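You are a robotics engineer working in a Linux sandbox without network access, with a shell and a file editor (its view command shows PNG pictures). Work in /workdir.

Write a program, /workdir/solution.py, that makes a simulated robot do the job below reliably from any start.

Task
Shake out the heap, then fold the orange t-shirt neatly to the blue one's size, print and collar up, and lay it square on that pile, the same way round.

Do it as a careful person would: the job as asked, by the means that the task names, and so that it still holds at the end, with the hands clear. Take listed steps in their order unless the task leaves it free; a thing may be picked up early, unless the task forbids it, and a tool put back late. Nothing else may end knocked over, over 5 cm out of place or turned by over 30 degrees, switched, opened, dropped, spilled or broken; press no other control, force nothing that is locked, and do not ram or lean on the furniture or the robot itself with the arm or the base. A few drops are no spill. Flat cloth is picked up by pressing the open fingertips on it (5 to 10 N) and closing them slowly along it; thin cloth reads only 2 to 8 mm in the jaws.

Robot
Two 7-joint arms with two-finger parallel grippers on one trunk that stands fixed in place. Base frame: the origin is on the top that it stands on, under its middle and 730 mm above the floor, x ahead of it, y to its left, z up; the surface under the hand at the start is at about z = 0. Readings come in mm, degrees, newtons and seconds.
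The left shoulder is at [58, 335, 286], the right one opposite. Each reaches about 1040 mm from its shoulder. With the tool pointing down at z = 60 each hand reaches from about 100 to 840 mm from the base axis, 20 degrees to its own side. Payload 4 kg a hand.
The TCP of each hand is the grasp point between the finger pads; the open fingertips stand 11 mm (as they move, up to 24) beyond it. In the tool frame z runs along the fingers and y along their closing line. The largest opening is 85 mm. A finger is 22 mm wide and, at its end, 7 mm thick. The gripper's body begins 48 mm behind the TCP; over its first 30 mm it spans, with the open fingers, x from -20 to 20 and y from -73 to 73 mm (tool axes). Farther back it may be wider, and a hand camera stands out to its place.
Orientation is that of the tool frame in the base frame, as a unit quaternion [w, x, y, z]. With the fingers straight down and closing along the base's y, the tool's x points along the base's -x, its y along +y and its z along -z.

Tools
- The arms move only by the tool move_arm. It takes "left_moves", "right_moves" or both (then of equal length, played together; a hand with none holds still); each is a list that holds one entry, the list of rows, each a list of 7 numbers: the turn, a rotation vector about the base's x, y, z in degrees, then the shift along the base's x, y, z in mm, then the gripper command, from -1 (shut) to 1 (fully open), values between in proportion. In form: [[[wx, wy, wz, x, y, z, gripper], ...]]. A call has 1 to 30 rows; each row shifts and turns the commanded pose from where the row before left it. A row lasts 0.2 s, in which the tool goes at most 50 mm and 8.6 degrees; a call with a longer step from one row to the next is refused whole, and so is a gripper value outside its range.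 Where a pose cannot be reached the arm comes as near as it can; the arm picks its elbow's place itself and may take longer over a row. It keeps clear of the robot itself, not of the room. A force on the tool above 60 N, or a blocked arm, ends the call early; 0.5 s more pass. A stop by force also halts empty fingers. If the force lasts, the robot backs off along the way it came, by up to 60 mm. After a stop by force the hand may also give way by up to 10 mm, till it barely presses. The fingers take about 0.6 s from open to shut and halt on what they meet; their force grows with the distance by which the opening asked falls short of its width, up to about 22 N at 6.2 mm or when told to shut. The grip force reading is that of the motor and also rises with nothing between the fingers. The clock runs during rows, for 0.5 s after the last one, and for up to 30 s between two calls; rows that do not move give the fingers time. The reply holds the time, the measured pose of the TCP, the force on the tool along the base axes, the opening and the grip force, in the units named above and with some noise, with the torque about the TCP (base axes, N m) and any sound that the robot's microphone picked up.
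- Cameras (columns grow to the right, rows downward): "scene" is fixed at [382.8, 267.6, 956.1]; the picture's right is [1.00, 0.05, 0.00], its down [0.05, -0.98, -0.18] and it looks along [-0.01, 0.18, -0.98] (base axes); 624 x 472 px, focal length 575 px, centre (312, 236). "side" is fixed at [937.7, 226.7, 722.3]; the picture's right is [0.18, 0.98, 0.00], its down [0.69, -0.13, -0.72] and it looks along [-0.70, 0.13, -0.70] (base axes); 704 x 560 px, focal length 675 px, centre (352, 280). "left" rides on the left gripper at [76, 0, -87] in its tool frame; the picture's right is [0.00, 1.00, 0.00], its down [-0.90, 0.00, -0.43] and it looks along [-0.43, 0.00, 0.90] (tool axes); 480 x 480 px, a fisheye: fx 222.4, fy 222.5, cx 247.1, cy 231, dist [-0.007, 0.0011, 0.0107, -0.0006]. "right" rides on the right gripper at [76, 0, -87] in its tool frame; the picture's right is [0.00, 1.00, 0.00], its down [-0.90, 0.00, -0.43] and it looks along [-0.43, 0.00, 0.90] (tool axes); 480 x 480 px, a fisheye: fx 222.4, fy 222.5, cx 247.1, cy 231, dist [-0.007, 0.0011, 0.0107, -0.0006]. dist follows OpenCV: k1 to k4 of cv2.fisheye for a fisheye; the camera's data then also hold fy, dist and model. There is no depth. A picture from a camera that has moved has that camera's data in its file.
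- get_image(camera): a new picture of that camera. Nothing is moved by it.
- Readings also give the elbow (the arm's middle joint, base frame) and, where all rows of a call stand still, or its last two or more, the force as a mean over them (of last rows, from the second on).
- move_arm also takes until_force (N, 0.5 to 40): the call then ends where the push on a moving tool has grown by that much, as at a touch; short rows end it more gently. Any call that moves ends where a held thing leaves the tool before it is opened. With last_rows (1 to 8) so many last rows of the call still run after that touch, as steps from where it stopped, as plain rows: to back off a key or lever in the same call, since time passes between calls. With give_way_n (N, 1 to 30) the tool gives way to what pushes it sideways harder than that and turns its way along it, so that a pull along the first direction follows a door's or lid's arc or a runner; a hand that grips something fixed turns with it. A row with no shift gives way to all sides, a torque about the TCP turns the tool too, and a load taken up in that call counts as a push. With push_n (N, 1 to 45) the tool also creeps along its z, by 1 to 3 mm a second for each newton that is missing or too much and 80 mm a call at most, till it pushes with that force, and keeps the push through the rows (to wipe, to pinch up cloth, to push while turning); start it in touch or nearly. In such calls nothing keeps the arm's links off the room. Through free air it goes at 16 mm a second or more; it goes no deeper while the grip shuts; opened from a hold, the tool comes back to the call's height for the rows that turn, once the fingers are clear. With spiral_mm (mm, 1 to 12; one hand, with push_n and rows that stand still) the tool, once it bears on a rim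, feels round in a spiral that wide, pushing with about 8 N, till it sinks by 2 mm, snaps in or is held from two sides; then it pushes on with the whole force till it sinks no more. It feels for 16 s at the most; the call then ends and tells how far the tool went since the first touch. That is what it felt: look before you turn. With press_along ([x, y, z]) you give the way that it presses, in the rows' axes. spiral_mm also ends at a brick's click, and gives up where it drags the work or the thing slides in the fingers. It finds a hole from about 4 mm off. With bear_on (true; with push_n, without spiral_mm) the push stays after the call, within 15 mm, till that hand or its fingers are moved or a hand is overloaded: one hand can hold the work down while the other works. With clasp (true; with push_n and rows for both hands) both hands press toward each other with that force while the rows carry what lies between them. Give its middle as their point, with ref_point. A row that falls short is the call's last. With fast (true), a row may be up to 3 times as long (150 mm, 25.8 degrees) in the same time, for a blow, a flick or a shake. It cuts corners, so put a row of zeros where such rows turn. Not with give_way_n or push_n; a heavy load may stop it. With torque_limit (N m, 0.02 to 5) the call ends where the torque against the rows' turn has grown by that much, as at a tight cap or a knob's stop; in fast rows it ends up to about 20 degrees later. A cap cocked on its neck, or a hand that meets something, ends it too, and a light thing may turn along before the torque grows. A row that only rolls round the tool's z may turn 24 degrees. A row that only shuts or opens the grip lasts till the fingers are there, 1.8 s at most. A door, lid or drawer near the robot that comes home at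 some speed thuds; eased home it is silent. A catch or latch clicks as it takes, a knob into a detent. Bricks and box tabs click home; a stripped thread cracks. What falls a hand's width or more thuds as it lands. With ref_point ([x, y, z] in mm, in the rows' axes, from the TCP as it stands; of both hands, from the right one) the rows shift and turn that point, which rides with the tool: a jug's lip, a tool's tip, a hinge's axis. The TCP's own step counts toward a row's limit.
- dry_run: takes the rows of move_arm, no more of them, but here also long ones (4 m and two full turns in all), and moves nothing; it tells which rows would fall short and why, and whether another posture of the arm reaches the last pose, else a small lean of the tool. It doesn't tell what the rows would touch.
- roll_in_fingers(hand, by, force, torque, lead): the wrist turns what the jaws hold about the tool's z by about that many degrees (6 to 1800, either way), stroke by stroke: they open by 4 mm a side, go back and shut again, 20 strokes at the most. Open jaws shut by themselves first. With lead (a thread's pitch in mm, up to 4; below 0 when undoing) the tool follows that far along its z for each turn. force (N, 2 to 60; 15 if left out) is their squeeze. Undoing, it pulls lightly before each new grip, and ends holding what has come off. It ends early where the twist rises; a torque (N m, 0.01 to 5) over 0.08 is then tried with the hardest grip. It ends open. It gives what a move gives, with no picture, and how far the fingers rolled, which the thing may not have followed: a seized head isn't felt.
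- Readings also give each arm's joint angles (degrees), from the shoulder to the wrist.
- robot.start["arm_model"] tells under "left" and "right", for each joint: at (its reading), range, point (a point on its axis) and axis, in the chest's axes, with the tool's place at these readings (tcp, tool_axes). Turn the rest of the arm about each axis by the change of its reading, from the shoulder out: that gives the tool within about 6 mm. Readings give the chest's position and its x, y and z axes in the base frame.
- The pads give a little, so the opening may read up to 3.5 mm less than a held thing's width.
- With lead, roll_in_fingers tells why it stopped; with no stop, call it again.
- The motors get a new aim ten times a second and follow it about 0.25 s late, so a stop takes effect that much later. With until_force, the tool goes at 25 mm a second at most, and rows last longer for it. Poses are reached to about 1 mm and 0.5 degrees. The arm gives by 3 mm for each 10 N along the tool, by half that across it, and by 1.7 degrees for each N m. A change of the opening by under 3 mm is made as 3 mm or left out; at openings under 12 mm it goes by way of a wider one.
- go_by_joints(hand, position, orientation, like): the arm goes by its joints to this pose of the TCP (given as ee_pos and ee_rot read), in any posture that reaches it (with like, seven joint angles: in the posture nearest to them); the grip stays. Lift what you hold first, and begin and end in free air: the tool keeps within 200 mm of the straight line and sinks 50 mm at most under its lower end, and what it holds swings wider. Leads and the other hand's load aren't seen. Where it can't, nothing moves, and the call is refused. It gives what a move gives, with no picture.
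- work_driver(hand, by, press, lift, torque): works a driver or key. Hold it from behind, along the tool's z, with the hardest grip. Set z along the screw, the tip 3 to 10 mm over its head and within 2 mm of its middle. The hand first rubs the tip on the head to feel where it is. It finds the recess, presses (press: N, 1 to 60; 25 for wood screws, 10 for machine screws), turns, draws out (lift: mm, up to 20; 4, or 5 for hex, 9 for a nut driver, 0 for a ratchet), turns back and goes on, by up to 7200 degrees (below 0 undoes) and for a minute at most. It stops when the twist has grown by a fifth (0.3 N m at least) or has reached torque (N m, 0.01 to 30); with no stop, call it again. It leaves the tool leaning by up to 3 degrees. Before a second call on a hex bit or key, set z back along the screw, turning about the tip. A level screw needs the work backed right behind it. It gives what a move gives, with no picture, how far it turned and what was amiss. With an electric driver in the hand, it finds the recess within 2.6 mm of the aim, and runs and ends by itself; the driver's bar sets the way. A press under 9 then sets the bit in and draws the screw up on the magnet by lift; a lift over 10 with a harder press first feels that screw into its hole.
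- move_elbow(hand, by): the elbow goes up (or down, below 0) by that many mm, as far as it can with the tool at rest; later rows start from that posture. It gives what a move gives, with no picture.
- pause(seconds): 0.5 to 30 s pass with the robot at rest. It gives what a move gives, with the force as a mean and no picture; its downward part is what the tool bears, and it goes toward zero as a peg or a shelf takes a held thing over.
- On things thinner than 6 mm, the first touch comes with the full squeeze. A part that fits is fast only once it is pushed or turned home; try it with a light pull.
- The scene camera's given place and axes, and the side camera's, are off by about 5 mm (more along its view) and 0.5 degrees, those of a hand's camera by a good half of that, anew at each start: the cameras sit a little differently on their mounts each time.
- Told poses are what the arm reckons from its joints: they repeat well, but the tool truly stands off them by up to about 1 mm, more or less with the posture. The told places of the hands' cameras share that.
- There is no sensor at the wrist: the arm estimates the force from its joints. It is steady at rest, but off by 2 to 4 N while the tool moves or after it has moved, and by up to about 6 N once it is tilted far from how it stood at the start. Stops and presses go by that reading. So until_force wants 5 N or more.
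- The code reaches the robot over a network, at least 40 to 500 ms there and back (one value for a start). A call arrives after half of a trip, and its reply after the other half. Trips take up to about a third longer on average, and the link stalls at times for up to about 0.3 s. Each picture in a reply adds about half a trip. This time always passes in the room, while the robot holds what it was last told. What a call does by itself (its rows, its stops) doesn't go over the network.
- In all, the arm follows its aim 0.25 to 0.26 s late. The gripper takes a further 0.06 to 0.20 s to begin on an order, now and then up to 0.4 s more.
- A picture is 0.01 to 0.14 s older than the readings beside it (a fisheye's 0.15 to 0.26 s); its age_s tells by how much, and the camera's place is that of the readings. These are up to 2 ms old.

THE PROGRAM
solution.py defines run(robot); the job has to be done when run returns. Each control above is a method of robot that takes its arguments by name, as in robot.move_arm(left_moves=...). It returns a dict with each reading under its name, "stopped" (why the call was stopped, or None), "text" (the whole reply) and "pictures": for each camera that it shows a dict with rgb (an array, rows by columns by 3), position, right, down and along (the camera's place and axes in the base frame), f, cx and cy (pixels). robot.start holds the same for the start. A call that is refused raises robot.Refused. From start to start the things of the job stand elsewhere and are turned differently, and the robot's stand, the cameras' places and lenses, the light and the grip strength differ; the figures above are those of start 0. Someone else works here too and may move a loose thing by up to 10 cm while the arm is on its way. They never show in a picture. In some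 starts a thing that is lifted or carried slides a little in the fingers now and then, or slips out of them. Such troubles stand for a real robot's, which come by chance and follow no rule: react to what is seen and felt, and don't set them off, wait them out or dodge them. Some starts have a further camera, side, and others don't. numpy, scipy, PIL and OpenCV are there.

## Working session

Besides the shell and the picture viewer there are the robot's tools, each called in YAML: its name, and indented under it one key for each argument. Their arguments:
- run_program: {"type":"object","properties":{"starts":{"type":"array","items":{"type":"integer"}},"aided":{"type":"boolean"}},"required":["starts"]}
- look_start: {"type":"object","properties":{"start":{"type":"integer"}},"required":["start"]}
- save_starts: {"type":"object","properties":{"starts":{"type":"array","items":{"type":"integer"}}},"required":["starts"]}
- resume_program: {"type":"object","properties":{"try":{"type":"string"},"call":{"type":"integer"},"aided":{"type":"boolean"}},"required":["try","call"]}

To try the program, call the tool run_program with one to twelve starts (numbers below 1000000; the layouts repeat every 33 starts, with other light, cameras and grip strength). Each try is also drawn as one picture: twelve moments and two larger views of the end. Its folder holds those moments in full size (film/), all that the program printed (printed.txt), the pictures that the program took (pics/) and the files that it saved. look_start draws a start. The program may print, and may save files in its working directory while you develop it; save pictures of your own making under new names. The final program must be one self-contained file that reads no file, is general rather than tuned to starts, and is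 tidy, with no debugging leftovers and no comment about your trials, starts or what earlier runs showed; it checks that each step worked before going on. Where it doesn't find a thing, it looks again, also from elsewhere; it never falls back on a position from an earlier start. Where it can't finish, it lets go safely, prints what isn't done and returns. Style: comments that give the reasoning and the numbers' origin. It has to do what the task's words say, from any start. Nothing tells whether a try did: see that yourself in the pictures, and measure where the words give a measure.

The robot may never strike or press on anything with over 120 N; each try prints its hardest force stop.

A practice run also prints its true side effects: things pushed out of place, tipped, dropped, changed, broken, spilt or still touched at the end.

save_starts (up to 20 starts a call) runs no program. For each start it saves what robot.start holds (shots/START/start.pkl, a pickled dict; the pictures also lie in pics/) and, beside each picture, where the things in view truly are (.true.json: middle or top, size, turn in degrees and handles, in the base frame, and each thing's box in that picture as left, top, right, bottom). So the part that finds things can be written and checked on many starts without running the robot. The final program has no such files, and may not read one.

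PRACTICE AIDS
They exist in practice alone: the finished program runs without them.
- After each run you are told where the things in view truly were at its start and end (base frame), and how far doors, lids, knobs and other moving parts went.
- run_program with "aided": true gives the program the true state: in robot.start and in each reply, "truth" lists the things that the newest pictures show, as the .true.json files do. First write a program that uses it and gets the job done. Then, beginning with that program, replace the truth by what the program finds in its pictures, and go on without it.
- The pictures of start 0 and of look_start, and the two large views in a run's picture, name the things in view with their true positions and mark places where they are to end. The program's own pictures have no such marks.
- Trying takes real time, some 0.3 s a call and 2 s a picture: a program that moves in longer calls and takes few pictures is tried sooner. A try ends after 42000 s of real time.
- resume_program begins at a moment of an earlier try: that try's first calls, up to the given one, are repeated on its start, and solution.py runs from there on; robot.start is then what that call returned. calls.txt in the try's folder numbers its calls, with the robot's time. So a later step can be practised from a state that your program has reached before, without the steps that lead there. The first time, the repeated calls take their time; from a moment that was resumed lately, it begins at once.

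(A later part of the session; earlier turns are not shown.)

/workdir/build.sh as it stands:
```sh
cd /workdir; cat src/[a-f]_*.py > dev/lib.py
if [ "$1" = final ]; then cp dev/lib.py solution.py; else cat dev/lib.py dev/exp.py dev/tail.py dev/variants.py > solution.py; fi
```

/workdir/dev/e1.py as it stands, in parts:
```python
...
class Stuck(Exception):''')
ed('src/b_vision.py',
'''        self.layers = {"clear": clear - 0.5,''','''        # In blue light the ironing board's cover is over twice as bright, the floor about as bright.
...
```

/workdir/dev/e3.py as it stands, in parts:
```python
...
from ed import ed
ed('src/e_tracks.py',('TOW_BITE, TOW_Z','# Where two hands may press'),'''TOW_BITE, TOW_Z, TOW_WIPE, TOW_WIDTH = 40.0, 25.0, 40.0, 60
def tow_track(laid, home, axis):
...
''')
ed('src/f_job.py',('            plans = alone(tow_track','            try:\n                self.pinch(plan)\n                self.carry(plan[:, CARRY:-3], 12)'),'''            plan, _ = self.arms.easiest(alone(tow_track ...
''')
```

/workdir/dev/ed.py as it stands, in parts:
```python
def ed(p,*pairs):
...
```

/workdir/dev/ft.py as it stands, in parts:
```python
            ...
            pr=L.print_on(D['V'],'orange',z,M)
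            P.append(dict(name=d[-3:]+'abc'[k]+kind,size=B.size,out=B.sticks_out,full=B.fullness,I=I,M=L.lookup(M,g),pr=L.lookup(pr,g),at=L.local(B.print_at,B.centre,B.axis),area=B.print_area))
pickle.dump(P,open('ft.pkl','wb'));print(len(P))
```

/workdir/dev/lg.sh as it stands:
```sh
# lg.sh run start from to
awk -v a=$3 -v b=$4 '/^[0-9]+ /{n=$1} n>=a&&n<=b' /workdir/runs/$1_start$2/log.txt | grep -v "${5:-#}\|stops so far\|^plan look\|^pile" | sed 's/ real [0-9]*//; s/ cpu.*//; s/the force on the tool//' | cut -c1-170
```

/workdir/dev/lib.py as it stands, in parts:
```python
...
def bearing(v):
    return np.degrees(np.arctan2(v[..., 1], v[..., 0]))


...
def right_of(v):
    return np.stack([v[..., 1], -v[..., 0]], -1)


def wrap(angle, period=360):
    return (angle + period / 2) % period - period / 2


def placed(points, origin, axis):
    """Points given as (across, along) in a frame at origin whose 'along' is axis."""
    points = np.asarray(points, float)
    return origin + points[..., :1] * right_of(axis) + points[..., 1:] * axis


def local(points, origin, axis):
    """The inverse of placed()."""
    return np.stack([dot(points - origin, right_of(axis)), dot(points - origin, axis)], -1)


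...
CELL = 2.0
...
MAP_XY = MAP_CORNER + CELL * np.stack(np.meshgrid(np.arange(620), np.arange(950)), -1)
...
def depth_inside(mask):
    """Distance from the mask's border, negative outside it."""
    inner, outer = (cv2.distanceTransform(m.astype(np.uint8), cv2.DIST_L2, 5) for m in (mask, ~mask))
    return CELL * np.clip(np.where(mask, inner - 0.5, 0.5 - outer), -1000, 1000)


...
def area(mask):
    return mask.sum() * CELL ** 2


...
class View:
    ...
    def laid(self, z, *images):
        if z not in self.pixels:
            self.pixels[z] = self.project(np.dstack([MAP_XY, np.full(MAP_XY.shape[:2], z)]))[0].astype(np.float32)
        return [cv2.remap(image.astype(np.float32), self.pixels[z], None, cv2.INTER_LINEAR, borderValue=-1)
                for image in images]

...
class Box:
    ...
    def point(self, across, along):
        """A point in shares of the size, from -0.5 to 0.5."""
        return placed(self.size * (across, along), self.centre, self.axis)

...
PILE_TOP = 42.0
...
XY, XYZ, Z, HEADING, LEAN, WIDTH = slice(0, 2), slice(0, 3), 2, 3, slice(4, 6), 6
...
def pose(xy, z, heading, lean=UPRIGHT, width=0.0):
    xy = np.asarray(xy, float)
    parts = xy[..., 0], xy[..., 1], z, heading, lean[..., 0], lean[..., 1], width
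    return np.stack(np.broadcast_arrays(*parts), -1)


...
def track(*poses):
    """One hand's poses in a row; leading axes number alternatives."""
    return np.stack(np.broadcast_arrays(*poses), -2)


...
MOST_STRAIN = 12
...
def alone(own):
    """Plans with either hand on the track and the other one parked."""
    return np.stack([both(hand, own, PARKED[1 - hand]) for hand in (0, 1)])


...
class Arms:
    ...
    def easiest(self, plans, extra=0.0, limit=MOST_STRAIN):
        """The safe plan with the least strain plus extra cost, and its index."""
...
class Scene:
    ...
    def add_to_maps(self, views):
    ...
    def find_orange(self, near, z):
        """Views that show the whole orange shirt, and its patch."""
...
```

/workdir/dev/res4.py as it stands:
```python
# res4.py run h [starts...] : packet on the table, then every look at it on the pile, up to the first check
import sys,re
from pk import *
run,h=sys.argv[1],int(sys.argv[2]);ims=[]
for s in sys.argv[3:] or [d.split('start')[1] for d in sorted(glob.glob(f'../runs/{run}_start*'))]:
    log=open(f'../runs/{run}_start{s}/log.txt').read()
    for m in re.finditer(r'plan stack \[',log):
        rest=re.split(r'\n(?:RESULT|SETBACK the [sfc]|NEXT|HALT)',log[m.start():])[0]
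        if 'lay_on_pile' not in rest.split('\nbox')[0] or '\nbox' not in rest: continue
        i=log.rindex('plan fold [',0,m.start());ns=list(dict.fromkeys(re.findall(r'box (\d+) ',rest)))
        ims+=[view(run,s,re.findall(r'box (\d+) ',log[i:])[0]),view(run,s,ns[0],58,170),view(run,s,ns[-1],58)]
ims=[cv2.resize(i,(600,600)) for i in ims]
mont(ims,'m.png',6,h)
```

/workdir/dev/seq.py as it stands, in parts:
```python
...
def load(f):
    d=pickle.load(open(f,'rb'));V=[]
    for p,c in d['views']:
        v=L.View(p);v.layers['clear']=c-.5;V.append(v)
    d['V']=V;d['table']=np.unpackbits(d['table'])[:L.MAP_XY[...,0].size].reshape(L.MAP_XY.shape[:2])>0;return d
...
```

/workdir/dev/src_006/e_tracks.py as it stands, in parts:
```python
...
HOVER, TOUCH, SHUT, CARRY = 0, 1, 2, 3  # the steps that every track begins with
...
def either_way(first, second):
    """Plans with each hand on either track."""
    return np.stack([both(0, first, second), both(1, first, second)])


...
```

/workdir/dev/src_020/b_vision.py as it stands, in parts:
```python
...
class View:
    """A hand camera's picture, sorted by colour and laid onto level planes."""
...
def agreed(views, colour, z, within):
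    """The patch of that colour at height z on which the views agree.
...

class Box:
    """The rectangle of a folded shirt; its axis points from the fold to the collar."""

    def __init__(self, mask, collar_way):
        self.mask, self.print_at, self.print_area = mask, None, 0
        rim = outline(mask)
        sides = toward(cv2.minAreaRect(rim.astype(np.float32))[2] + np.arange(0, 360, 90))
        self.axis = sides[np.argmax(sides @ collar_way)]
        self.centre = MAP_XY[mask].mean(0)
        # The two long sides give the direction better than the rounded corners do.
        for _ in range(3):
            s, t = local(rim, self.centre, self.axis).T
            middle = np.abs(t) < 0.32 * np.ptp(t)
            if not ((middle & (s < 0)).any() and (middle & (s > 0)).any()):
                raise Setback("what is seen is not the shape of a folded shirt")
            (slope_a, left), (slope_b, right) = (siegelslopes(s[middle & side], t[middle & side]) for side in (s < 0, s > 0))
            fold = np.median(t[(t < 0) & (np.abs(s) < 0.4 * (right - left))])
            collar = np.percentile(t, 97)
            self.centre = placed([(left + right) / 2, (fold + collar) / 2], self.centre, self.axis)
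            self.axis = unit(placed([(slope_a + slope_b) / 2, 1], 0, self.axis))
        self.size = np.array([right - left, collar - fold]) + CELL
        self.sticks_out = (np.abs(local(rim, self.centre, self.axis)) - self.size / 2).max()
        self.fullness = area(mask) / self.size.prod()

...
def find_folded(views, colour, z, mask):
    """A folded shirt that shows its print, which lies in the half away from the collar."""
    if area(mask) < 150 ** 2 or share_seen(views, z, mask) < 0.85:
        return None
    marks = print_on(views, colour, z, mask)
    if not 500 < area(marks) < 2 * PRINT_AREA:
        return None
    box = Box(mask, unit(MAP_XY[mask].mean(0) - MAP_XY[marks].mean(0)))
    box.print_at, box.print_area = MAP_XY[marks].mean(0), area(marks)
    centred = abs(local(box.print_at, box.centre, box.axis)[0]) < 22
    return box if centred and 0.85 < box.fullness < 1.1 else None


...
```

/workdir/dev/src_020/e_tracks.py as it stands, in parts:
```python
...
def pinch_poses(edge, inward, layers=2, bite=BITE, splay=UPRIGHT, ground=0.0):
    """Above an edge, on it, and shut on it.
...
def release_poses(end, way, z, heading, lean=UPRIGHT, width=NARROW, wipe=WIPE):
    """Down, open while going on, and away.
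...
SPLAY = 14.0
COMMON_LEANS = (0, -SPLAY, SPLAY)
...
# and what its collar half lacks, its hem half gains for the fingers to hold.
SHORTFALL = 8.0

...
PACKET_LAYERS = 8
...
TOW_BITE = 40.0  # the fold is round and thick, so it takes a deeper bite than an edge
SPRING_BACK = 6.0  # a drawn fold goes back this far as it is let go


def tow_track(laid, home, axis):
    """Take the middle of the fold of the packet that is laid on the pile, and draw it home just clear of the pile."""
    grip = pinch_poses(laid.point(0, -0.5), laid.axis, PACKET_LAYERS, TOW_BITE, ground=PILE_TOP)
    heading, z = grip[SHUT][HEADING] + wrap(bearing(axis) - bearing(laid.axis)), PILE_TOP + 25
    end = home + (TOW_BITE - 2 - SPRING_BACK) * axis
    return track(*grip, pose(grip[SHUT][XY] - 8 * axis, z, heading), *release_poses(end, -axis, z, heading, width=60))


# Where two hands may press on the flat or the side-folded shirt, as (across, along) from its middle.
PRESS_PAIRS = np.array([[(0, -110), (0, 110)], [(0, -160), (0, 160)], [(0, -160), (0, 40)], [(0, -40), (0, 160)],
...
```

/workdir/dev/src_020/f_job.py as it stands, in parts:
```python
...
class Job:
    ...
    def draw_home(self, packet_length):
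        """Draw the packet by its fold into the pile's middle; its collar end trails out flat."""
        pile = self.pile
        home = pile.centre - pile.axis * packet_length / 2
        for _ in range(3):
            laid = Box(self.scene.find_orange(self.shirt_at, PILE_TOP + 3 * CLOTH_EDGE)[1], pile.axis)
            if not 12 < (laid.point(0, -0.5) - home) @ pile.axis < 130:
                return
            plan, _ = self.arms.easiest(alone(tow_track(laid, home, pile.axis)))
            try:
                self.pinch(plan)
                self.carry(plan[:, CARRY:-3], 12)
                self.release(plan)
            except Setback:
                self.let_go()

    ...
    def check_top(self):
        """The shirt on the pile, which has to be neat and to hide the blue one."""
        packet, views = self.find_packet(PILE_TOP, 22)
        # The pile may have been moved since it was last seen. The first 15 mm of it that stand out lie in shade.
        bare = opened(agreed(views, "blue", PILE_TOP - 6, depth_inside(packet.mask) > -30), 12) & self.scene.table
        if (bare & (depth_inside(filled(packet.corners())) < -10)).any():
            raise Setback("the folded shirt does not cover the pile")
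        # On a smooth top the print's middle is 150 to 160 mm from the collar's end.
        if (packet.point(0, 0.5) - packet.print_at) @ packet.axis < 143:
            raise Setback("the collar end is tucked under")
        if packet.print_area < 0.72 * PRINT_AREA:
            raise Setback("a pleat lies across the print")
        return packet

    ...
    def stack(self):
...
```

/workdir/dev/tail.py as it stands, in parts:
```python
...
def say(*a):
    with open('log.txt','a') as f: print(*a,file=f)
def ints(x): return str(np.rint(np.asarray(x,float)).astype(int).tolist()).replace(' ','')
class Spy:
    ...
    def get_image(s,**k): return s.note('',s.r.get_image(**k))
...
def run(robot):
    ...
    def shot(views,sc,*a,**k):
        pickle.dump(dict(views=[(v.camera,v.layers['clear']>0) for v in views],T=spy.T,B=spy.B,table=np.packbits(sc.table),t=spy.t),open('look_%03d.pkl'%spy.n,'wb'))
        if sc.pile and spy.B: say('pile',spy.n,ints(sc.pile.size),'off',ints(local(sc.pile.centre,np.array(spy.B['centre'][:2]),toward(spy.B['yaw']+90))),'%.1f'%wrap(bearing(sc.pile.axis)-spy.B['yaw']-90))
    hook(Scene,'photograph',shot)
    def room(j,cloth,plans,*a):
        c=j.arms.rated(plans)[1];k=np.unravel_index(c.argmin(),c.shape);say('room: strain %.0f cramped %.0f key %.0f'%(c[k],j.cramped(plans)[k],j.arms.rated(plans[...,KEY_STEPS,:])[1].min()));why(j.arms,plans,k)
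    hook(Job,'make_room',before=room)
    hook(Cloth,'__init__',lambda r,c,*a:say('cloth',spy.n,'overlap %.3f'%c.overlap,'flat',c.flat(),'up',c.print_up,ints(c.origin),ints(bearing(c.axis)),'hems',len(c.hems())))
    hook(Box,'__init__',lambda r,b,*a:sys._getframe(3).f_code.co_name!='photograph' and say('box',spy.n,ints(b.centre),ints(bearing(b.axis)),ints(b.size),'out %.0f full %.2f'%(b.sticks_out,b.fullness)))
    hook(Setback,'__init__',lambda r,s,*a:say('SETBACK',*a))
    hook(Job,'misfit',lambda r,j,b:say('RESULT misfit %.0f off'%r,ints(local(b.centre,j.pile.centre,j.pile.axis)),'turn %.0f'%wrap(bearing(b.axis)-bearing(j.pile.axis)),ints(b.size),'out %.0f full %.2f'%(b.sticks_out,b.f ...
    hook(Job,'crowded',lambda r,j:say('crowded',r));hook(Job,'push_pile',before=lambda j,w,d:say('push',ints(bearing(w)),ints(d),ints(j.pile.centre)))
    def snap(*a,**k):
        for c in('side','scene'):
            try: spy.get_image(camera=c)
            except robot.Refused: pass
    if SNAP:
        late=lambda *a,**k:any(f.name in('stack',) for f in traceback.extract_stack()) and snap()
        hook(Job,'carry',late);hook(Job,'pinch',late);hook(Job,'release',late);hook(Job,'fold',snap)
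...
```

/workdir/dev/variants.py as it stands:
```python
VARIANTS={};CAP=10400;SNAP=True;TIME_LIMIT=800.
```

```bash
cd /workdir; nproc; ls runs/017_start353 runs/018_start345 | head -30; ls -l --time-style=full-iso runs/017_start353/*.txt runs/018_start345/*.txt runs/016_start35[38]/calls.txt | cut -c30-; for s in 403 404 405 407 408; do echo == $s; grep -n "plan stack\|RESULT\|SETBACK\|plan fold \[" -A1 runs/020_start$s/log.txt | grep -v "^--" | cut -c1-110 | tail -7; done; head -3 runs/020_start403/calls.txt; tail -2 runs/018_start345/calls.txt
```

```text
2
runs/017_start353:
calls.txt
film
film.png
printed.txt
solution.py

runs/018_start345:
calls.txt
film
film.png
printed.txt
solution.py
 1970-01-01 00:00:00.000000000 +0000 runs/016_start353/calls.txt
 1970-01-01 00:00:00.000000000 +0000 runs/016_start358/calls.txt
 1970-01-01 00:00:00.000000000 +0000 runs/017_start353/calls.txt
 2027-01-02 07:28:42.651940552 +0000 runs/017_start353/printed.txt
 1970-01-01 00:00:00.000000000 +0000 runs/018_start345/calls.txt
 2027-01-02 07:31:47.300589263 +0000 runs/018_start345/printed.txt
== 403
181:SETBACK the arms have no room for the next step
182:plan stack - NO36
183-plan slide_packet [0,0] 0/8
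197:plan stack [0,1] 3/7
198-109 pinch.touch_down [15] t 297.7 real 3698 | [368,-29] z66.2 F[0,2,0] w80.8 | [356,-177] z65.1 F[0,1,1] w
242:RESULT misfit 11 off [0,4] turn -0 [187,212] out 5 full 0.94 print 158
243-END t 365.8 None None
== 404
186:SETBACK the arms have no room for the next step
187:plan stack - NO43
188-plan slide_packet [1,0] 0/9
202:plan stack [0,0] 4/4
203-111 pinch.touch_down [13] t 314.9 real 4476 | [484,92] z64.7 F[0,-1,0] w84.8 | [338,47] z62.0 F[1,1,0] w85
245:RESULT misfit 17 off [6,2] turn -3 [180,228] out 2 full 0.95 print 158
246-END t 375.2 None None
== 405
245-150 finish.let_go [5] t 353.0 real 5571 | [552,210] z413.9 F[2,0,2] w44.7 | [561,26] z407.4 F[-2,0,0] w44.
457:plan fold [6] 2/2
458-259 pinch.touch_down [11] t 689.4 real 9041 | [600,-84] z71.1 F[2,0,1] w55.5 | [491,-205] z70.6 F[-2,1,0] 
477:plan stack [0,2] 3/3
478-273 pinch.touch_down [14] t 722.8 real 9214 | [299,178] z66.1 F[2,-1,2] w80.4 | [198,62] z65.1 F[-3,0,0] w
516:RESULT misfit 10 off [-1,2] turn 1 [180,211] out 7 full 0.99 print 161
517-END t 773.6 None None
== 407
436:SETBACK the arms have no room for the next step
437:plan stack - NO88
438-plan slide_packet [1,0] 0/15
452:plan stack [2,0] 5/6
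453-265 pinch.touch_down [15] t 751.1 real 8943 | [340,133] z63.0 F[1,1,2] w85.2 | [343,-18] z63.3 F[0,-3,3] w
507:RESULT misfit 12 off [3,3] turn -2 [180,242] out 6 full 0.96 print 159
508-END t 841.3 None None
== 408
243:SETBACK the arms have no room for the next step
244:plan stack - NO25
245-plan slide_packet [0,0] 0/4
261:plan stack [0,10] 6/6
262-143 pinch.touch_down [9] t 443.1 real 4629 | [325,249] z68.7 F[0,-1,1] w70.5 | [272,104] z68.0 F[0,2,-1] w
297:RESULT misfit 18 off [3,7] turn -5 [187,217] out 10 full 0.93 print 161
298-END t 497.7 None None
1 0.2 s get_image
2 0.6 s get_image
3 4.8 s move_arm
14 32.6 s move_arm
15 36.9 s move_arm
```

```bash
cd /workdir/dev; OMP_NUM_THREADS=1 python3 res4.py 020 300 403 404 407 408
```

```text
(no output)
```

View /workdir/dev/m.png

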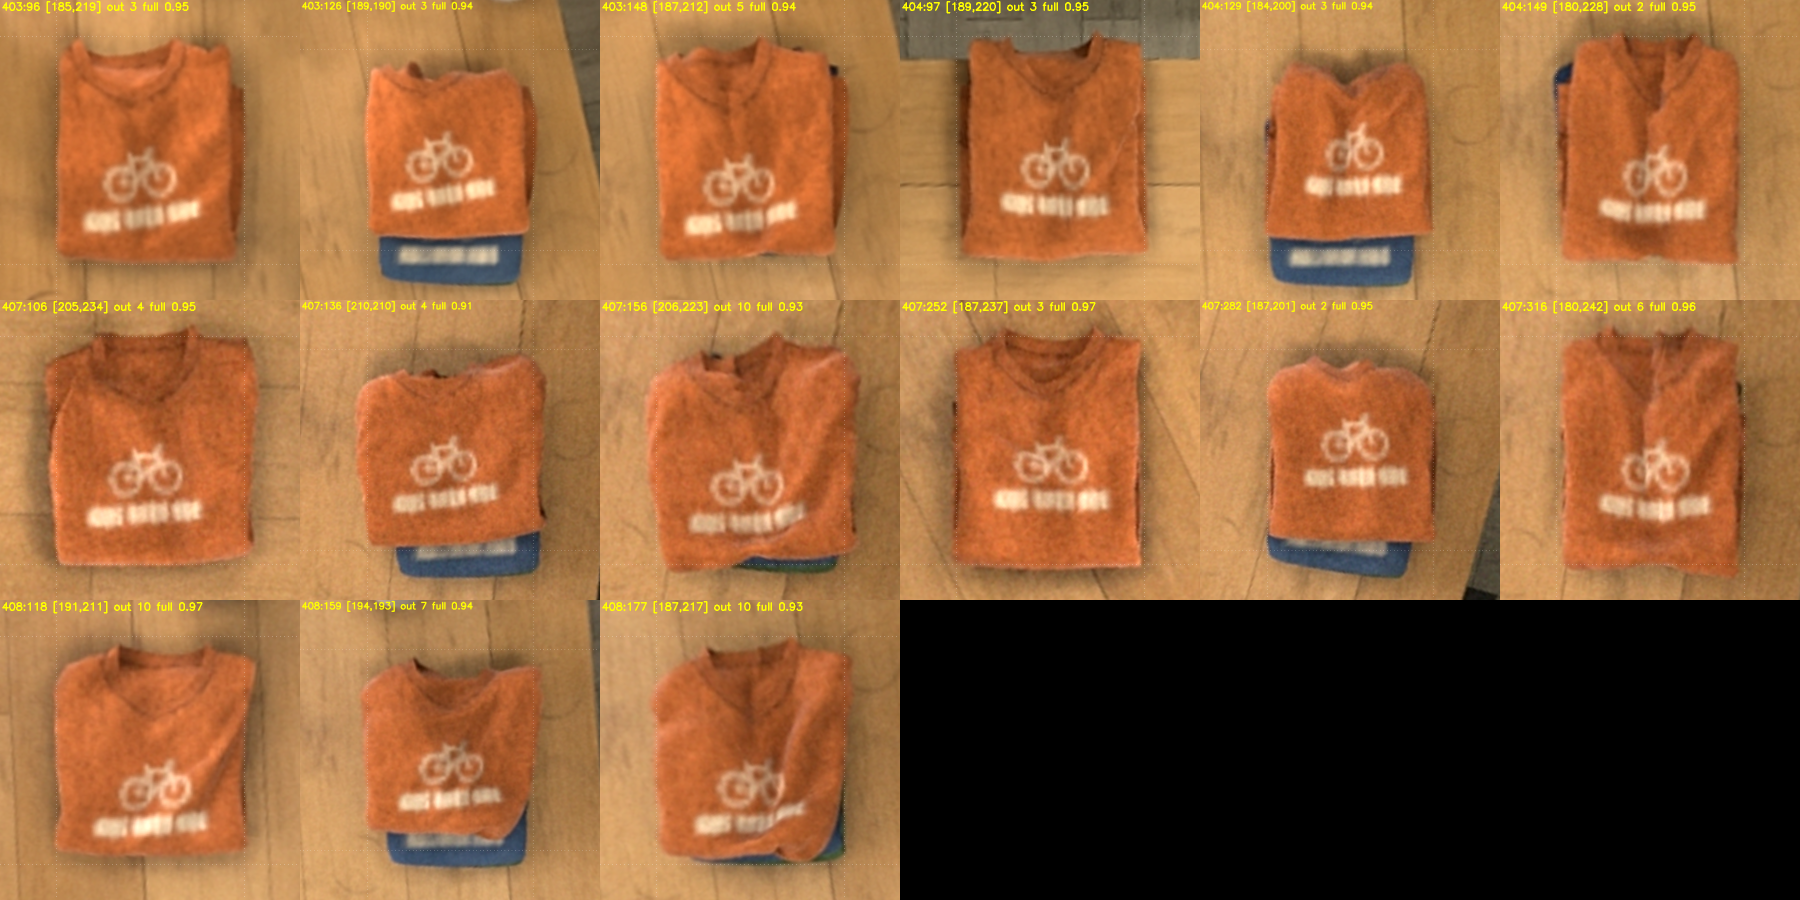

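```bash
cd /workdir; cat runs/017_start353/printed.txt | tail -5 | cut -c1-300; echo; cat runs/018_start345/printed.txt | tail -5 | cut -c1-300; head -3 runs/018_start345/calls.txt; wc -l runs/017_start353/calls.txt; head -2 runs/017_start353/calls.txt; tail -2 runs/017_start353/calls.txt; sh dev/lg.sh 020 404 108 150; sed -n 108,135p runs/020_start404/calls.txt
```

```text
wall 07:28:42 /workdir/runs/017_start353 2 46.2

wall 07:31:47 /workdir/runs/018_start345 2 36.9
1 0.1 s get_image
2 0.5 s get_image
3 5.7 s move_arm
15 runs/017_start353/calls.txt
1 0.2 s get_image
2 0.7 s get_image
14 43.4 s move_arm
15 46.2 s move_arm
108 find_pile.look [4] t 307.8 | [525,-44] z394.3 F[1,-1,1] w44.4 | [513,-227] z402.8 F[0,1,2] w44.8 
box 110 [638,-262] 132 [178,216] out 2 full 0.96
plan stack [0,0] 4/4
111 pinch.touch_down [13] t 314.9 | [484,92] z64.7 F[0,-1,0] w84.8 | [338,47] z62.0 F[1,1,0] w85.2 
112 pinch.touch_down [10] t 317.7 | [486,92] z17.9 F[0,-1,3] w85.2 | [338,48] z17.1 F[0,0,6] w85.6 
113 lay_on_pile.pinch [13] t 321.6 | [496,54] z31.2 F[0,1,7] w8.8 | [351,11] z32.4 F[0,4,6] w8.4 
116 lay_on_pile.carry [23] t 327.8 | [744,-259] z237.6 F[0,-3,1] w8.4 | [630,-375] z241.4 F[-1,3,0] w8.4 
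119 lay_on_pile.carry [18] t 333.0 | [644,-148] z126.9 F[-1,-3,0] w8.4 | [528,-263] z124.6 F[2,2,1] w8.0 
122 lay_on_pile.release [12] t 337.1 | [626,-128] z183.6 F[0,-1,0] w65.6 | [508,-243] z175.5 F[0,1,0] w65.2 
125 find_orange.look [11] t 341.7 | [574,-92] z393.7 F[1,-1,0] w44.8 | [563,-271] z401.9 F[0,-1,2] w45.2 
126 settle.go_by_joints left[32,39,0,38,0,86,5] t 344.3 | [575,-91] z392.9 F[0,-1,0] w44.8 | [562,-271] z402.1 F[0,-1,2] w45.2 
127 settle.go_by_joints right[7,28,0,52,0,100,0] t 347.1 | [575,-91] z392.8 F[0,-1,0] w44.8 | [562,-270] z403.1 F[0,2,0] w45.2 
box 129 [611,-219] 132 [184,200] out 3 full 0.94
plan draw_home [1] 2/2
130 pinch.touch_down [11] t 352.4 | [400,490] z383.4 F[0,-2,0] w44.8 | [670,-286] z114.0 F[1,0,2] w50.4 
131 pinch.touch_down [10] t 355.2 | [400,490] z383.5 F[-1,-1,1] w44.8 | [670,-286] z66.7 F[1,1,3] w50.4 
132 pinch.touch_down [1] t 356.2 | [400,490] z383.5 F[0,-1,0] w44.8 | [670,-286] z65.2 F[1,0,3] w50.4 
133 pinch.touch_down [1] t 357.2 | [400,490] z383.5 F[0,-1,0] w44.8 | [671,-286] z64.2 F[1,1,4] w50.4 
134 pinch.touch_down [1] t 358.1 | [400,490] z383.5 F[0,-1,1] w44.8 | [671,-286] z63.3 F[0,0,6] w50.4 
135 draw_home.pinch [7] t 360.3 | [400,490] z383.5 F[0,-1,0] w44.8 | [656,-270] z68.0 F[4,0,5] w6.4 
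138 draw_home.carry [9] t 364.0 | [400,490] z383.5 F[0,-2,0] w44.8 | [692,-322] z90.9 F[0,2,1] w5.6 
141 draw_home.release [13] t 368.3 | [400,490] z383.5 F[0,-2,0] w44.8 | [727,-362] z180.8 F[0,0,1] w60.0 
144 find_orange.look [8] t 372.2 | [575,-92] z391.6 F[1,-2,0] w44.8 | [561,-272] z402.2 F[1,0,2] w45.2 
box 146 [640,-256] 129 [180,228] out 2 full 0.95
147 find_orange.look [2] t 375.2 | [575,-91] z391.6 F[2,-1,1] w44.8 | [561,-272] z403.0 F[0,1,1] w45.2 
box 149 [640,-256] 129 [180,228] out 2 full 0.95
RESULT misfit 17 off [6,2] turn -3 [180,228] out 2 full 0.95 print 158
END t 375.2 None None
108 307.8 s move_arm
109 308.1 s get_image
110 308.5 s get_image
111 314.9 s move_arm
112 317.7 s move_arm
113 321.6 s move_arm
114 321.9 s get_image
115 322.3 s get_image
116 327.8 s move_arm
117 328.0 s get_image
118 328.4 s get_image
119 333.0 s move_arm
120 333.3 s get_image
121 333.7 s get_image
122 337.1 s move_arm
123 337.3 s get_image
124 337.7 s get_image
125 341.7 s move_arm
126 344.3 s go_by_joints
127 347.1 s go_by_joints
128 347.4 s get_image
129 347.8 s get_image
130 352.4 s move_arm
131 355.2 s move_arm
132 356.2 s move_arm
133 357.2 s move_arm
134 358.1 s move_arm
135 360.3 s move_arm
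```

```bash
cd /workdir; sed -n 170,298p src/c_arms.py; sed -n 13,118p src/d_scene.py
```

```text
def both(hand, own, other):
    """Plans from the track of one hand and that of the other."""
    pair = np.broadcast_arrays(own, other)
    return np.stack(pair[::-1] if hand else pair, -3)


def either_way(first, second):
    """Plans with each hand on either track."""
    return np.stack([both(0, first, second), both(1, first, second)])


def alone(own):
    """Plans with either hand on the track and the other one parked."""
    return np.stack([both(hand, own, PARKED[1 - hand]) for hand in (0, 1)])


def pinching_hands(plans):
    """Which hands of plans [..., hand, step, pose] begin by coming down on the cloth."""
    return plans[..., HOVER, Z] - plans[..., :SHUT, Z].min(-1) > 50


def wrist_choices(plans):
    """Four versions of each plan, and which of them are distinct.

    The jaws work the same half a turn on, so a pinching hand has a choice of its two mildest rolls.
    Where it has to lean, it does so about its closing line, so that both fingers touch down.
    """
    plans, free = plans.copy(), pinching_hands(plans)
    flips = np.zeros((2,) + plans.shape)
    for hand in (0, 1):
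        own = plans[..., hand, :, :][free[..., hand]]
        if len(own):
            touch = own[:, TOUCH]
            lean = within_reach(hand, touch, toward(touch[:, HEADING]))[:, LEAN] - touch[:, LEAN]
            lean = unit(lean) * length(lean).clip(0, 45)[:, None]
            own[:, :CARRY, LEAN] += lean[:, None]
            own[:, :CARRY, Z] += corner_drop(lean)[:, None]
            roll = own[..., HEADING] - azimuth(hand, own[..., XY])
            middle = (roll.max(-1) + roll.min(-1))[:, None] / 2
            own[..., HEADING] += wrap(middle, 180) - middle
            plans[..., hand, :, :][free[..., hand]] = own
            flips[hand][..., hand, :, HEADING][free[..., hand]] = -np.copysign(180, wrap(middle, 180))
    return (np.stack([plans, plans + flips[0], plans + flips[1], plans + flips[0] + flips[1]]),
            np.stack([np.ones_like(free[..., 0]), free[..., 0], free[..., 1], free.all(-1)]))


def corner_drop(lean):
    """How much lower than its middle a leant fingertip's corner is; the tip's flat is 14 mm wide."""
    return 7 * np.radians(length(lean))


# ---------------------------------------------------------------- moving

TRAVEL = 85  # mm a row for empty hands in free air


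class Arms:
    """Turns poses into rows and keeps track of what was last commanded."""

    def __init__(self, robot):
        self.robot = robot
        self.reading = robot.start
        self.obstacles = []
        self.aim = np.array([self.measured(hand) for hand in (0, 1)])

    def read(self, hand, name):
        return np.array(self.reading[f"{HANDS[hand]}_{name}"], float)

    def joint_sense(self, hand):
        """The arms are mirrored: joints 1 and 7 of the left one count clockwise."""
        return 1 if hand else -1

    def measured(self, hand):
        turn = Rotation.from_quat(np.roll(self.read(hand, "ee_rot"), -1))
        axis = turn.apply([0, 0, 1])
        tip = self.read(hand, "ee_pos") + TIP * axis
        lean = unit(axis[XY]) * angle_between(axis, np.array([0, 0, -1.0]))
        upright = Rotation.from_rotvec([*right_of(-lean), 0], degrees=True) * turn
        about = azimuth(hand, tip[XY]) + self.joint_sense(hand) * self.read(hand, "joint angles")[6]
        heading = about + wrap(bearing(upright.apply([1, 0, 0])) - about)
        return pose(tip[XY], tip[Z], heading, lean, min(self.read(hand, "opening"), 85.0))

    def body(self, hand):
        q = self.measured(hand)
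        return balls(hand, *posture(hand, q)[:2], self.read(hand, "elbow"), q[WIDTH])

    def approaches(self, goals):
        """Ways from here to goals [..., hand, pose]: straight, with empty hands swinging apart to turn, and level at first."""
        here = np.broadcast_to(self.aim, goals.shape)
        halfway = (here + goals) / 2
        apart = pose((goals[..., XY] + PARKED[:, XY]) / 2, PARKED[:, Z], goals[..., HEADING], goals[..., LEAN], goals[..., WIDTH])
        level = altered(here + 0.8 * (goals - here), z=np.maximum(here[..., Z], goals[..., Z]))
        return np.stack([track(here, via, goals) for via in (halfway, np.where(here[..., [WIDTH]] > 0, apart, halfway), level)])

    def rated(self, plans, from_here=False):
        """Plans [..., hand, step, pose] with the best rolls of the wrists, and their strain."""
        def rate(some):
            cost = strain(some, self.obstacles)
            fair = cost < 4 * MOST_STRAIN
            if from_here and fair.any():
                cost[fair] = np.maximum(cost[fair], strain(self.approaches(some[fair, :, 0]), self.obstacles).min(0))
            return cost

        choices, distinct = wrist_choices(plans)
        tried = choices[distinct]
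        cost = np.full(distinct.shape, np.inf)
        cost[distinct] = np.concatenate([rate(tried[k:k + 100]) for k in range(0, len(tried), 100)])
        return np.take_along_axis(choices, cost.argmin(0)[None, ..., None, None, None], 0)[0], cost.min(0)

    def approach(self, plan):
        """The plan with the easiest way to its first step put before it."""
        ways = self.approaches(plan[:, 0])
        finely = np.concatenate([track(*np.linspace(ways[..., leg, :], ways[..., leg + 1, :], 5)) for leg in (0, 1)], -2)
        return np.concatenate([ways[(strain(finely, self.obstacles) + (0, 1, 1)).argmin()][:, 1:2], plan], 1)

    def easiest(self, plans, extra=0.0, limit=MOST_STRAIN):
        """The safe plan with the least strain plus extra cost, and its index."""
        plans, cost = self.rated(plans, from_here=True)
        # A posture that is awkward already must not keep the arms from leaving it.
        limit = max(limit, strain(track(self.aim), self.obstacles) + 4)
        if cost.min() > limit:
            raise NoRoom("the arms have no room for the next step")
        best = np.unravel_index(np.where(cost > limit, np.inf, cost + extra).argmin(), cost.shape)
        return plans[best], best

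    def holds(self, hand):
        """Empty jaws shut to 0.0 mm; a single layer of the shirt reads over 1 mm."""
        return self.aim[hand, WIDTH] == 0 and self.read(hand, "opening") > 0.6

class Scene:
    """What the hand cameras have shown so far of the table and the pile."""

    def __init__(self, robot, arms):
        self.robot, self.arms = robot, arms
        self.votes, self.pale_votes = np.zeros((2, *MAP_XY.shape[:2]), int)
        self.table = self.blue = np.zeros(MAP_XY.shape[:2], bool)
        self.edge = self.things = self.lane = self.air = self.pile = None
        self.pile_sizes = []

    def photograph(self, hands):
        bodies = [np.c_[self.arms.body(hand), BALL_RADII + 10] for hand in (0, 1)]
        views = []
        for hand in hands:
            picture = self.robot.get_image(camera=HANDS[hand])["pictures"][HANDS[hand]]
            views.append(View(picture, np.vstack([bodies[1 - hand], bodies[hand][:2], FIXED_BALLS])))
        self.add_to_maps(views)
        return views

    def add_to_maps(self, views):
        bare = False
        for view in views:
            wood, seen = view.shows("wood", 0)
            self.votes += 2 * wood.astype(int) - (seen & ~view.shows("orange", 0)[0])
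            bare = bare | opened(wood, 16)  # the blurred edges of the print have the wood's colour too
            pale, seen = view.shows("pale", BOARD_TOP)
            self.pale_votes += 3 * pale.astype(int) - seen
        # The table top is convex, so the hull of its wood also spans what lies on it.
        wood = main_patch(opened(self.votes > 0, 24), length(MAP_XY - MIDDLE) < 400)
        if wood.any():
            self.table = filled(hull(outline(wood)))
        blue = agreed(views, "blue", PILE_TOP - 6, self.table)  # its round edge is widest under the top
        self.blue = opened(self.table & (blue | self.blue & ~bare), 40)
        self.pile = find_folded(views, "blue", PILE_TOP - 6, filled(hull(outline(blue)))) if blue.any() else None
        if self.pile:
            self.pile_sizes.append(self.pile.size + 12)  # the last 6 mm of that edge are too dark to show their colour
            self.pile.size = np.median(self.pile_sizes, 0)
        self.map_obstacles()

    def map_obstacles(self):
        """The ironing board stands right at that edge of the table beyond which it is pale."""
        board = np.full(MAP_XY.shape[:2], 999.0)
        if self.table.any():
            corners = cv2.approxPolyDP(hull(outline(self.table)).astype(np.float32), 8, True)[:, 0]
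            for a, b in zip(corners, np.roll(corners, -1, 0)):
                out = right_of(unit(b - a))
                beyond = filled(np.array([a + 30 * out, b + 30 * out, b + 130 * out, a + 130 * out]))
                if length(b - a) > 300 and self.pale_votes[beyond].sum() > 0:
                    board = np.minimum(board, (a - MAP_XY) @ out)
        # The margins are the maps' error; under the blue shirt the green one sticks out by up to 10 mm.
        self.arms.obstacles = [(board - 6, BOARD_TOP + 10), (board + IRON_INSET - 20, IRON_TOP + 10),
                               (-depth_inside(self.blue) - 8, PILE_TOP - 6)]
        columns = np.min([length(MAP_XY - ball[XY]) - ball[3] for ball in FIXED_BALLS if ball[Z] < 50], 0)
        self.air = np.minimum(board, columns + 20)
        # Cloth may lap over the table's edge or the pile a little, but never over the robot's columns.
        self.edge, self.things = depth_inside(self.table), np.minimum(3 * (columns - 10), -depth_inside(self.blue))
        # Sliding cloth pushes what it meets, but is stiff enough to stand out over the edge.
        self.lane = np.minimum(self.edge + 60, self.things)

    def look(self, target, hands=(0, 1)):
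        """Photograph a place from as nearly above it as the arms allow."""
        offsets = np.vstack([[0, 0], *(radius * toward(np.arange(0, 360, 30)) for radius in (150, 280))])
        lean = -unit(offsets) * np.degrees(np.arctan(length(offsets) / EYE_HEIGHT))[:, None]
        stands, slants = [q[None] for q in self.arms.aim], [np.zeros(1)] * 2
        for hand in hands:
            q = pose(target + offsets, EYE_HEIGHT, azimuth(hand, target + offsets), lean, JAWS)
            q[:, XYZ] += orientation(q).apply([-76, 0, 87 + TIP])  # from the camera to the fingertips
            stands[hand], slants[hand] = q, (length(offsets) / 280) ** 2
        plan, _ = self.arms.easiest(both(0, stands[0][:, None, None], stands[1][None, :, None]), np.add.outer(*slants))
        self.arms.follow(self.arms.approach(plan), TRAVEL, fast=True)
        for hand in hands:
            if not self.arms.reading["stopped"]:
                self.arms.settle(hand, plan[hand, -1])
        return self.photograph(hands)

    def survey(self):
        """Map the table round the robot; returns roughly where the orange shirt lies."""
        views = self.photograph((0, 1))
        views += self.look(MIDDLE)
        masks = [agreed([view], "orange", CLOTH_EDGE, self.table) for view in views]
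        mask = max(masks, key=area)
        return MAP_XY[mask].mean(0) if mask.any() else MIDDLE

    def find_orange(self, near, z):
        """Views that show the whole orange shirt, and its patch."""
        for target in [near, *ELSEWHERE]:
            for least_share in (0.95, 0.85):  # beside an arm's column some of it stays hidden
                views = self.look(target)
                mask = agreed(views, "orange", z, self.table)
                if area(mask) < 80 ** 2:
                    break
                if share_seen(views, z, mask) > least_share:
                    return views, mask
                target = MAP_XY[mask].mean(0)
        raise Stuck("the orange t-shirt is nowhere to be seen on the table")

    def find_cloth(self, near):
        return Cloth(*self.find_orange(near, CLOTH_EDGE), CLOTH_EDGE)

    def find_pile(self):
        for target in [MIDDLE, *ELSEWHERE]:
            self.look(0.8 * MAP_XY[self.blue].mean(0) + 0.2 * target if self.blue.any() else target)
            if self.pile:
                return self.pile
        raise Stuck("the folded blue t-shirt is nowhere to be seen")
```

```bash
cd /workdir/dev; cat ed.py; python3 - <<'E'
from ed import ed
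ed('src/e_tracks.py','SHORTFALL = 8.0','SHORTFALL = 4.0',
 ('def tow_track(laid, home, axis):','# Where two hands may press'),
'''def tow_track(laid, home, axis, across=0.0, lean=0.0):
    """Take a point of the fold of the packet that is laid on the pile, and draw it home just clear of the pile."""
    splay = right_of(laid.axis) * lean
    grip = pinch_poses(laid.point(across / laid.size[0], -0.5), laid.axis, PACKET_LAYERS, TOW_BITE, splay, PILE_TOP)
    heading, z = grip[SHUT][HEADING] + wrap(bearing(axis) - bearing(laid.axis)), PILE_TOP + 25
    apart = TOW_STRETCH * np.sign(across)
    end = placed((across + apart, TOW_BITE - 2 - SPRING_BACK), home, axis)
    return track(*grip, pose(placed((apart, -8), grip[SHUT][XY], axis), z, heading, splay),
                 *release_poses(end, -axis, z, heading, splay, width=60))


def tow_plans(laid, home, axis):
    """Both hands take the fold near its ends."""
    return np.concatenate([either_way(*(tow_track(laid, home, axis, side * (laid.size[0] / 2 - TOW_INSET), lean - side * SPLAY)
                                        for side in (1, -1))) for lean in COMMON_LEANS])


''',
 'SPRING_BACK = 6.0','TOW_INSET, TOW_STRETCH = 28.0, 4.0\nSPRING_BACK = 6.0')
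E
sed -n '/^TOW_BITE/,/^# Where two/p' ../src/e_tracks.py
```

```text
def ed(p,*pairs):
    p='/workdir/'+p;s=open(p).read()
    for a,b in zip(pairs[::2],pairs[1::2]):
        if isinstance(a,tuple):
            i=s.index(a[0]);j=s.index(a[1],i) if a[1] else len(s);s=s[:i]+b+s[j:]
        else:
            assert a in s,a;s=s.replace(a,b)
    open(p,'w').write(s)
TOW_BITE = 40.0  # the fold is round and thick, so it takes a deeper bite than an edge
TOW_INSET, TOW_STRETCH = 28.0, 4.0
SPRING_BACK = 6.0  # a drawn fold goes back this far as it is let go


def tow_track(laid, home, axis, across=0.0, lean=0.0):
    """Take a point of the fold of the packet that is laid on the pile, and draw it home just clear of the pile."""
    splay = right_of(laid.axis) * lean
    grip = pinch_poses(laid.point(across / laid.size[0], -0.5), laid.axis, PACKET_LAYERS, TOW_BITE, splay, PILE_TOP)
    heading, z = grip[SHUT][HEADING] + wrap(bearing(axis) - bearing(laid.axis)), PILE_TOP + 25
    apart = TOW_STRETCH * np.sign(across)
    end = placed((across + apart, TOW_BITE - 2 - SPRING_BACK), home, axis)
    return track(*grip, pose(placed((apart, -8), grip[SHUT][XY], axis), z, heading, splay),
                 *release_poses(end, -axis, z, heading, splay, width=60))


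def tow_plans(laid, home, axis):
    """Both hands take the fold near its ends."""
    return np.concatenate([either_way(*(tow_track(laid, home, axis, side * (laid.size[0] / 2 - TOW_INSET), lean - side * SPLAY)
                                        for side in (1, -1))) for lean in COMMON_LEANS])


# Where two hands may press on the flat or the side-folded shirt, as (across, along) from its middle.
```

```bash
cd /workdir/dev; python3 - <<'E'
from ed import ed
ed('src/f_job.py',
"            plan, _ = self.arms.easiest(alone(tow_track(laid, home, pile.axis)))\n",
"""            plans = np.concatenate([alone(tow_track(laid, home, pile.axis)), tow_plans(laid, home, pile.axis)])
            plan, _ = self.arms.easiest(plans, MOST_STRAIN * (np.arange(len(plans)) < 2))
""")
ed('src/b_vision.py',
"class Box:",
'''def roughness(views, z, patch, marks):
    """How unevenly the cloth is shaded, in per cent, apart from its rim and its print.

    Ridges show as shading 10 to 30 mm wide; the grain of the picture is finer and the light's fall-off wider.
    """
    inner = (depth_inside(patch) > 12) & (depth_inside(marks) < -10)
    shares = []
    for view in views:
        red, clear = view.laid(z, np.log(np.asarray(view.camera["rgb"])[..., 0] + 5.0), view.layers["clear"])
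        seen = (inner & (clear > 0)).astype(np.float32)
        if seen.sum() > 0.9 * inner.sum():
            fine, coarse = (cv2.GaussianBlur(red * seen, (0, 0), blur / CELL) / (cv2.GaussianBlur(seen, (0, 0), blur / CELL) + 1e-6)
                            for blur in (3, 12))
            shares.append(np.sqrt(np.mean((fine - coarse)[seen > 0] ** 2)))
    return 100 * min(shares, default=0)


class Box:''',
"self.mask, self.print_at, self.print_area = mask, None, 0","self.mask, self.marks = mask, None",
"    box.print_at, box.print_area = MAP_XY[marks].mean(0), area(marks)\n    centred = abs(local(box.print_at, box.centre, box.axis)[0]) < 22",
"    box.marks = marks\n    centred = abs(local(MAP_XY[marks].mean(0), box.centre, box.axis)[0]) < 22")
ed('src/f_job.py',"(packet.point(0, 0.5) - packet.print_at)","(packet.point(0, 0.5) - MAP_XY[packet.marks].mean(0))","packet.print_area <","area(packet.marks) <")
ed('dev/tail.py',"b.print_at","MAP_XY[b.marks].mean(0)")
ed('dev/ft.py',"B.print_at","L.MAP_XY[B.marks].mean(0)","B.print_area","L.area(B.marks)")
E
grep -n "print_at\|print_area" ../src/*.py *.py | grep -v "^lib" | cut -c1-120
cat > harness.py <<'E'


# ======================= experiment =======================
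import pickle,glob
def restore(robot):
    job=Job(robot)
    for f in sorted(glob.glob('/workdir/runs/%s/look_*.pkl'%SRC)):
        if int(f[-7:-4])>CALL: break
        V=[]
        for cam,clear in pickle.load(open(f,'rb'))['views']:
            v=View(cam);v.layers['clear']=clear-0.5;V.append(v)
        job.scene.add_to_maps(V);job.pile=job.scene.pile or job.pile
        M=agreed(V,'orange',12,job.scene.table)
        if area(M)>100**2: job.shirt_at=MAP_XY[M].mean(0)
    return job
def report(job,tag):
    z=PILE_TOP+12;views,mask=job.scene.find_orange(job.shirt_at,z);p=find_folded(views,'orange',z,mask)
    if p is None: say('REPORT',tag,'none');return Box(mask,job.pile.axis)
    say('REPORT',tag,job.scene.robot.n,'rough %.2f'%roughness(views,z+8,p.mask,p.marks),ints(p.size),'full %.2f'%p.fullness,'off',ints(local(p.centre,job.pile.centre,job.pile.axis)),'turn %.1f'%wrap(bearing(p.axis)-bearing(job.pile.axis)),'top',(job.scene.robot.T or {}).get('top_z'))
    try: job.scene.robot.get_image(camera='side')
    except job.scene.robot.Refused: job.scene.robot.get_image(camera='scene')
    return p
E
cat harness.py > exp.py; cat >> exp.py <<'E'
def run(robot):
    job=restore(robot)
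    job.stack()
    report(job,'towed')
E
echo "VARIANTS={};CAP=3000;SNAP=False;SRC='020_start404';CALL=107" > variants.py; cd ..; sh build.sh; sh dev/lg.sh 020 404 96 108
```

```text
final_candidate.py:251:        self.mask, self.print_at, self.print_area = mask, None, 0
final_candidate.py:305:    box.print_at, box.print_area = MAP_XY[marks].mean(0), area(marks)
final_candidate.py:306:    centred = abs(local(box.print_at, box.centre, box.axis)[0]) < 22
final_candidate.py:1779:        if (packet.point(0, 0.5) - packet.print_at) @ packet.axis < 143:
final_candidate.py:1781:        if packet.print_area < 0.72 * PRINT_AREA:
solution_016.py:246:        self.mask, self.print_at = mask, None
solution_016.py:297:    box.print_at = MAP_XY[marks].mean(0)
solution_016.py:298:    centred = abs(local(box.print_at, box.centre, box.axis)[0]) < 22
solution_016.py:1729:        if (packet.point(0, 0.5) - packet.print_at) @ packet.axis < 143:
solution_016.py:1866:    hook(Job,'misfit',lambda r,j,b:say('RESULT misfit %.0f off'%r,ints(local(b.centre,j.pile.centre
solution_020.py:251:        self.mask, self.print_at, self.print_area = mask, None, 0
solution_020.py:305:    box.print_at, box.print_area = MAP_XY[marks].mean(0), area(marks)
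solution_020.py:306:    centred = abs(local(box.print_at, box.centre, box.axis)[0]) < 22
solution_020.py:1779:        if (packet.point(0, 0.5) - packet.print_at) @ packet.axis < 143:
solution_020.py:1781:        if packet.print_area < 0.72 * PRINT_AREA:
solution_020.py:1902:    hook(Job,'misfit',lambda r,j,b:say('RESULT misfit %.0f off'%r,ints(local(b.centre,j.pile.centre
98 find_pile.look [4] t 275.9 | [526,-44] z393.9 F[0,-1,0] w44.8 | [513,-228] z402.2 F[0,0,2] w44.8 
99 settle.go_by_joints right[13,21,0,63,0,96,0] t 278.3 | [525,-44] z393.5 F[0,-1,0] w44.8 | [512,-229] z403.2 F[-1,0,0] w44.8 
box 101 [638,-262] 132 [177,216] out 2 full 0.95
SETBACK the arms have no room for the next step
plan stack - NO43
plan slide_packet [1,0] 0/9
102 slide.touch_down [11] t 294.3 | [399,490] z385.1 F[0,-1,0] w44.4 | [502,52] z65.6 F[1,1,2] w85.2 
103 slide.touch_down [10] t 297.2 | [399,490] z385.2 F[0,-1,0] w44.4 | [503,52] z21.2 F[-2,0,8] w85.6 
104 slide_packet.slide [13] t 300.6 | [399,490] z385.1 F[0,-1,0] w44.4 | [427,-3] z144.2 F[0,1,0] w85.2 
105 find_orange.look [6] t 303.6 | [371,50] z404.6 F[0,-1,0] w44.4 | [304,-150] z386.4 F[0,0,0] w44.8 
box 107 [631,-262] 132 [177,214] out 2 full 0.95
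box 107 [432,4] 107 [189,227] out 4 full 0.96
108 find_pile.look [4] t 307.8 | [525,-44] z394.3 F[1,-1,1] w44.4 | [513,-227] z402.8 F[0,1,2] w44.8 
box 110 [638,-262] 132 [178,216] out 2 full 0.96
plan stack [0,0] 4/4
```

resume_program:
  try: "020_start404"
  call: 107
  aided: true

```text
start 404: the program ran to its end; ended at 380 s after 33 calls; force stops 0; side effects: none; picture: runs/022_start404/film.png
truly, at the start (base frame, mm): orange t-shirt middle [545.0, -439.0, 32.0], its own corners (two of the hem, then the upper outer ends) [[597.0, -472.0, 1.0], [554.0, -439.0, 2.0], [580.0, -337.0, 1.0], [543.0, -527.0, 1.0]], the middle of its top edge [481.0, -373.0, 4.0], 20% lying open; folded blue t-shirt middle [638.0, -265.0, 31.0], turned 42.0 degrees; folded green t-shirt middle [647.0, -258.0, 10.0], turned 39.0 degrees
truly, at the end (base frame, mm): orange t-shirt middle [646.0, -269.0, 55.0], its own corners (two of the hem, then the upper outer ends) [[565.0, -243.0, 50.0], [615.0, -196.0, 56.0], [696.0, -212.0, 53.0], [568.0, -310.0, 58.0]], the middle of its top edge [571.0, -174.0, 43.0], 29% lying open; folded blue t-shirt middle [636.0, -263.0, 31.0], turned 42.0 degrees; folded green t-shirt middle [646.0, -257.0, 10.0], turned 39.0 degrees
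```

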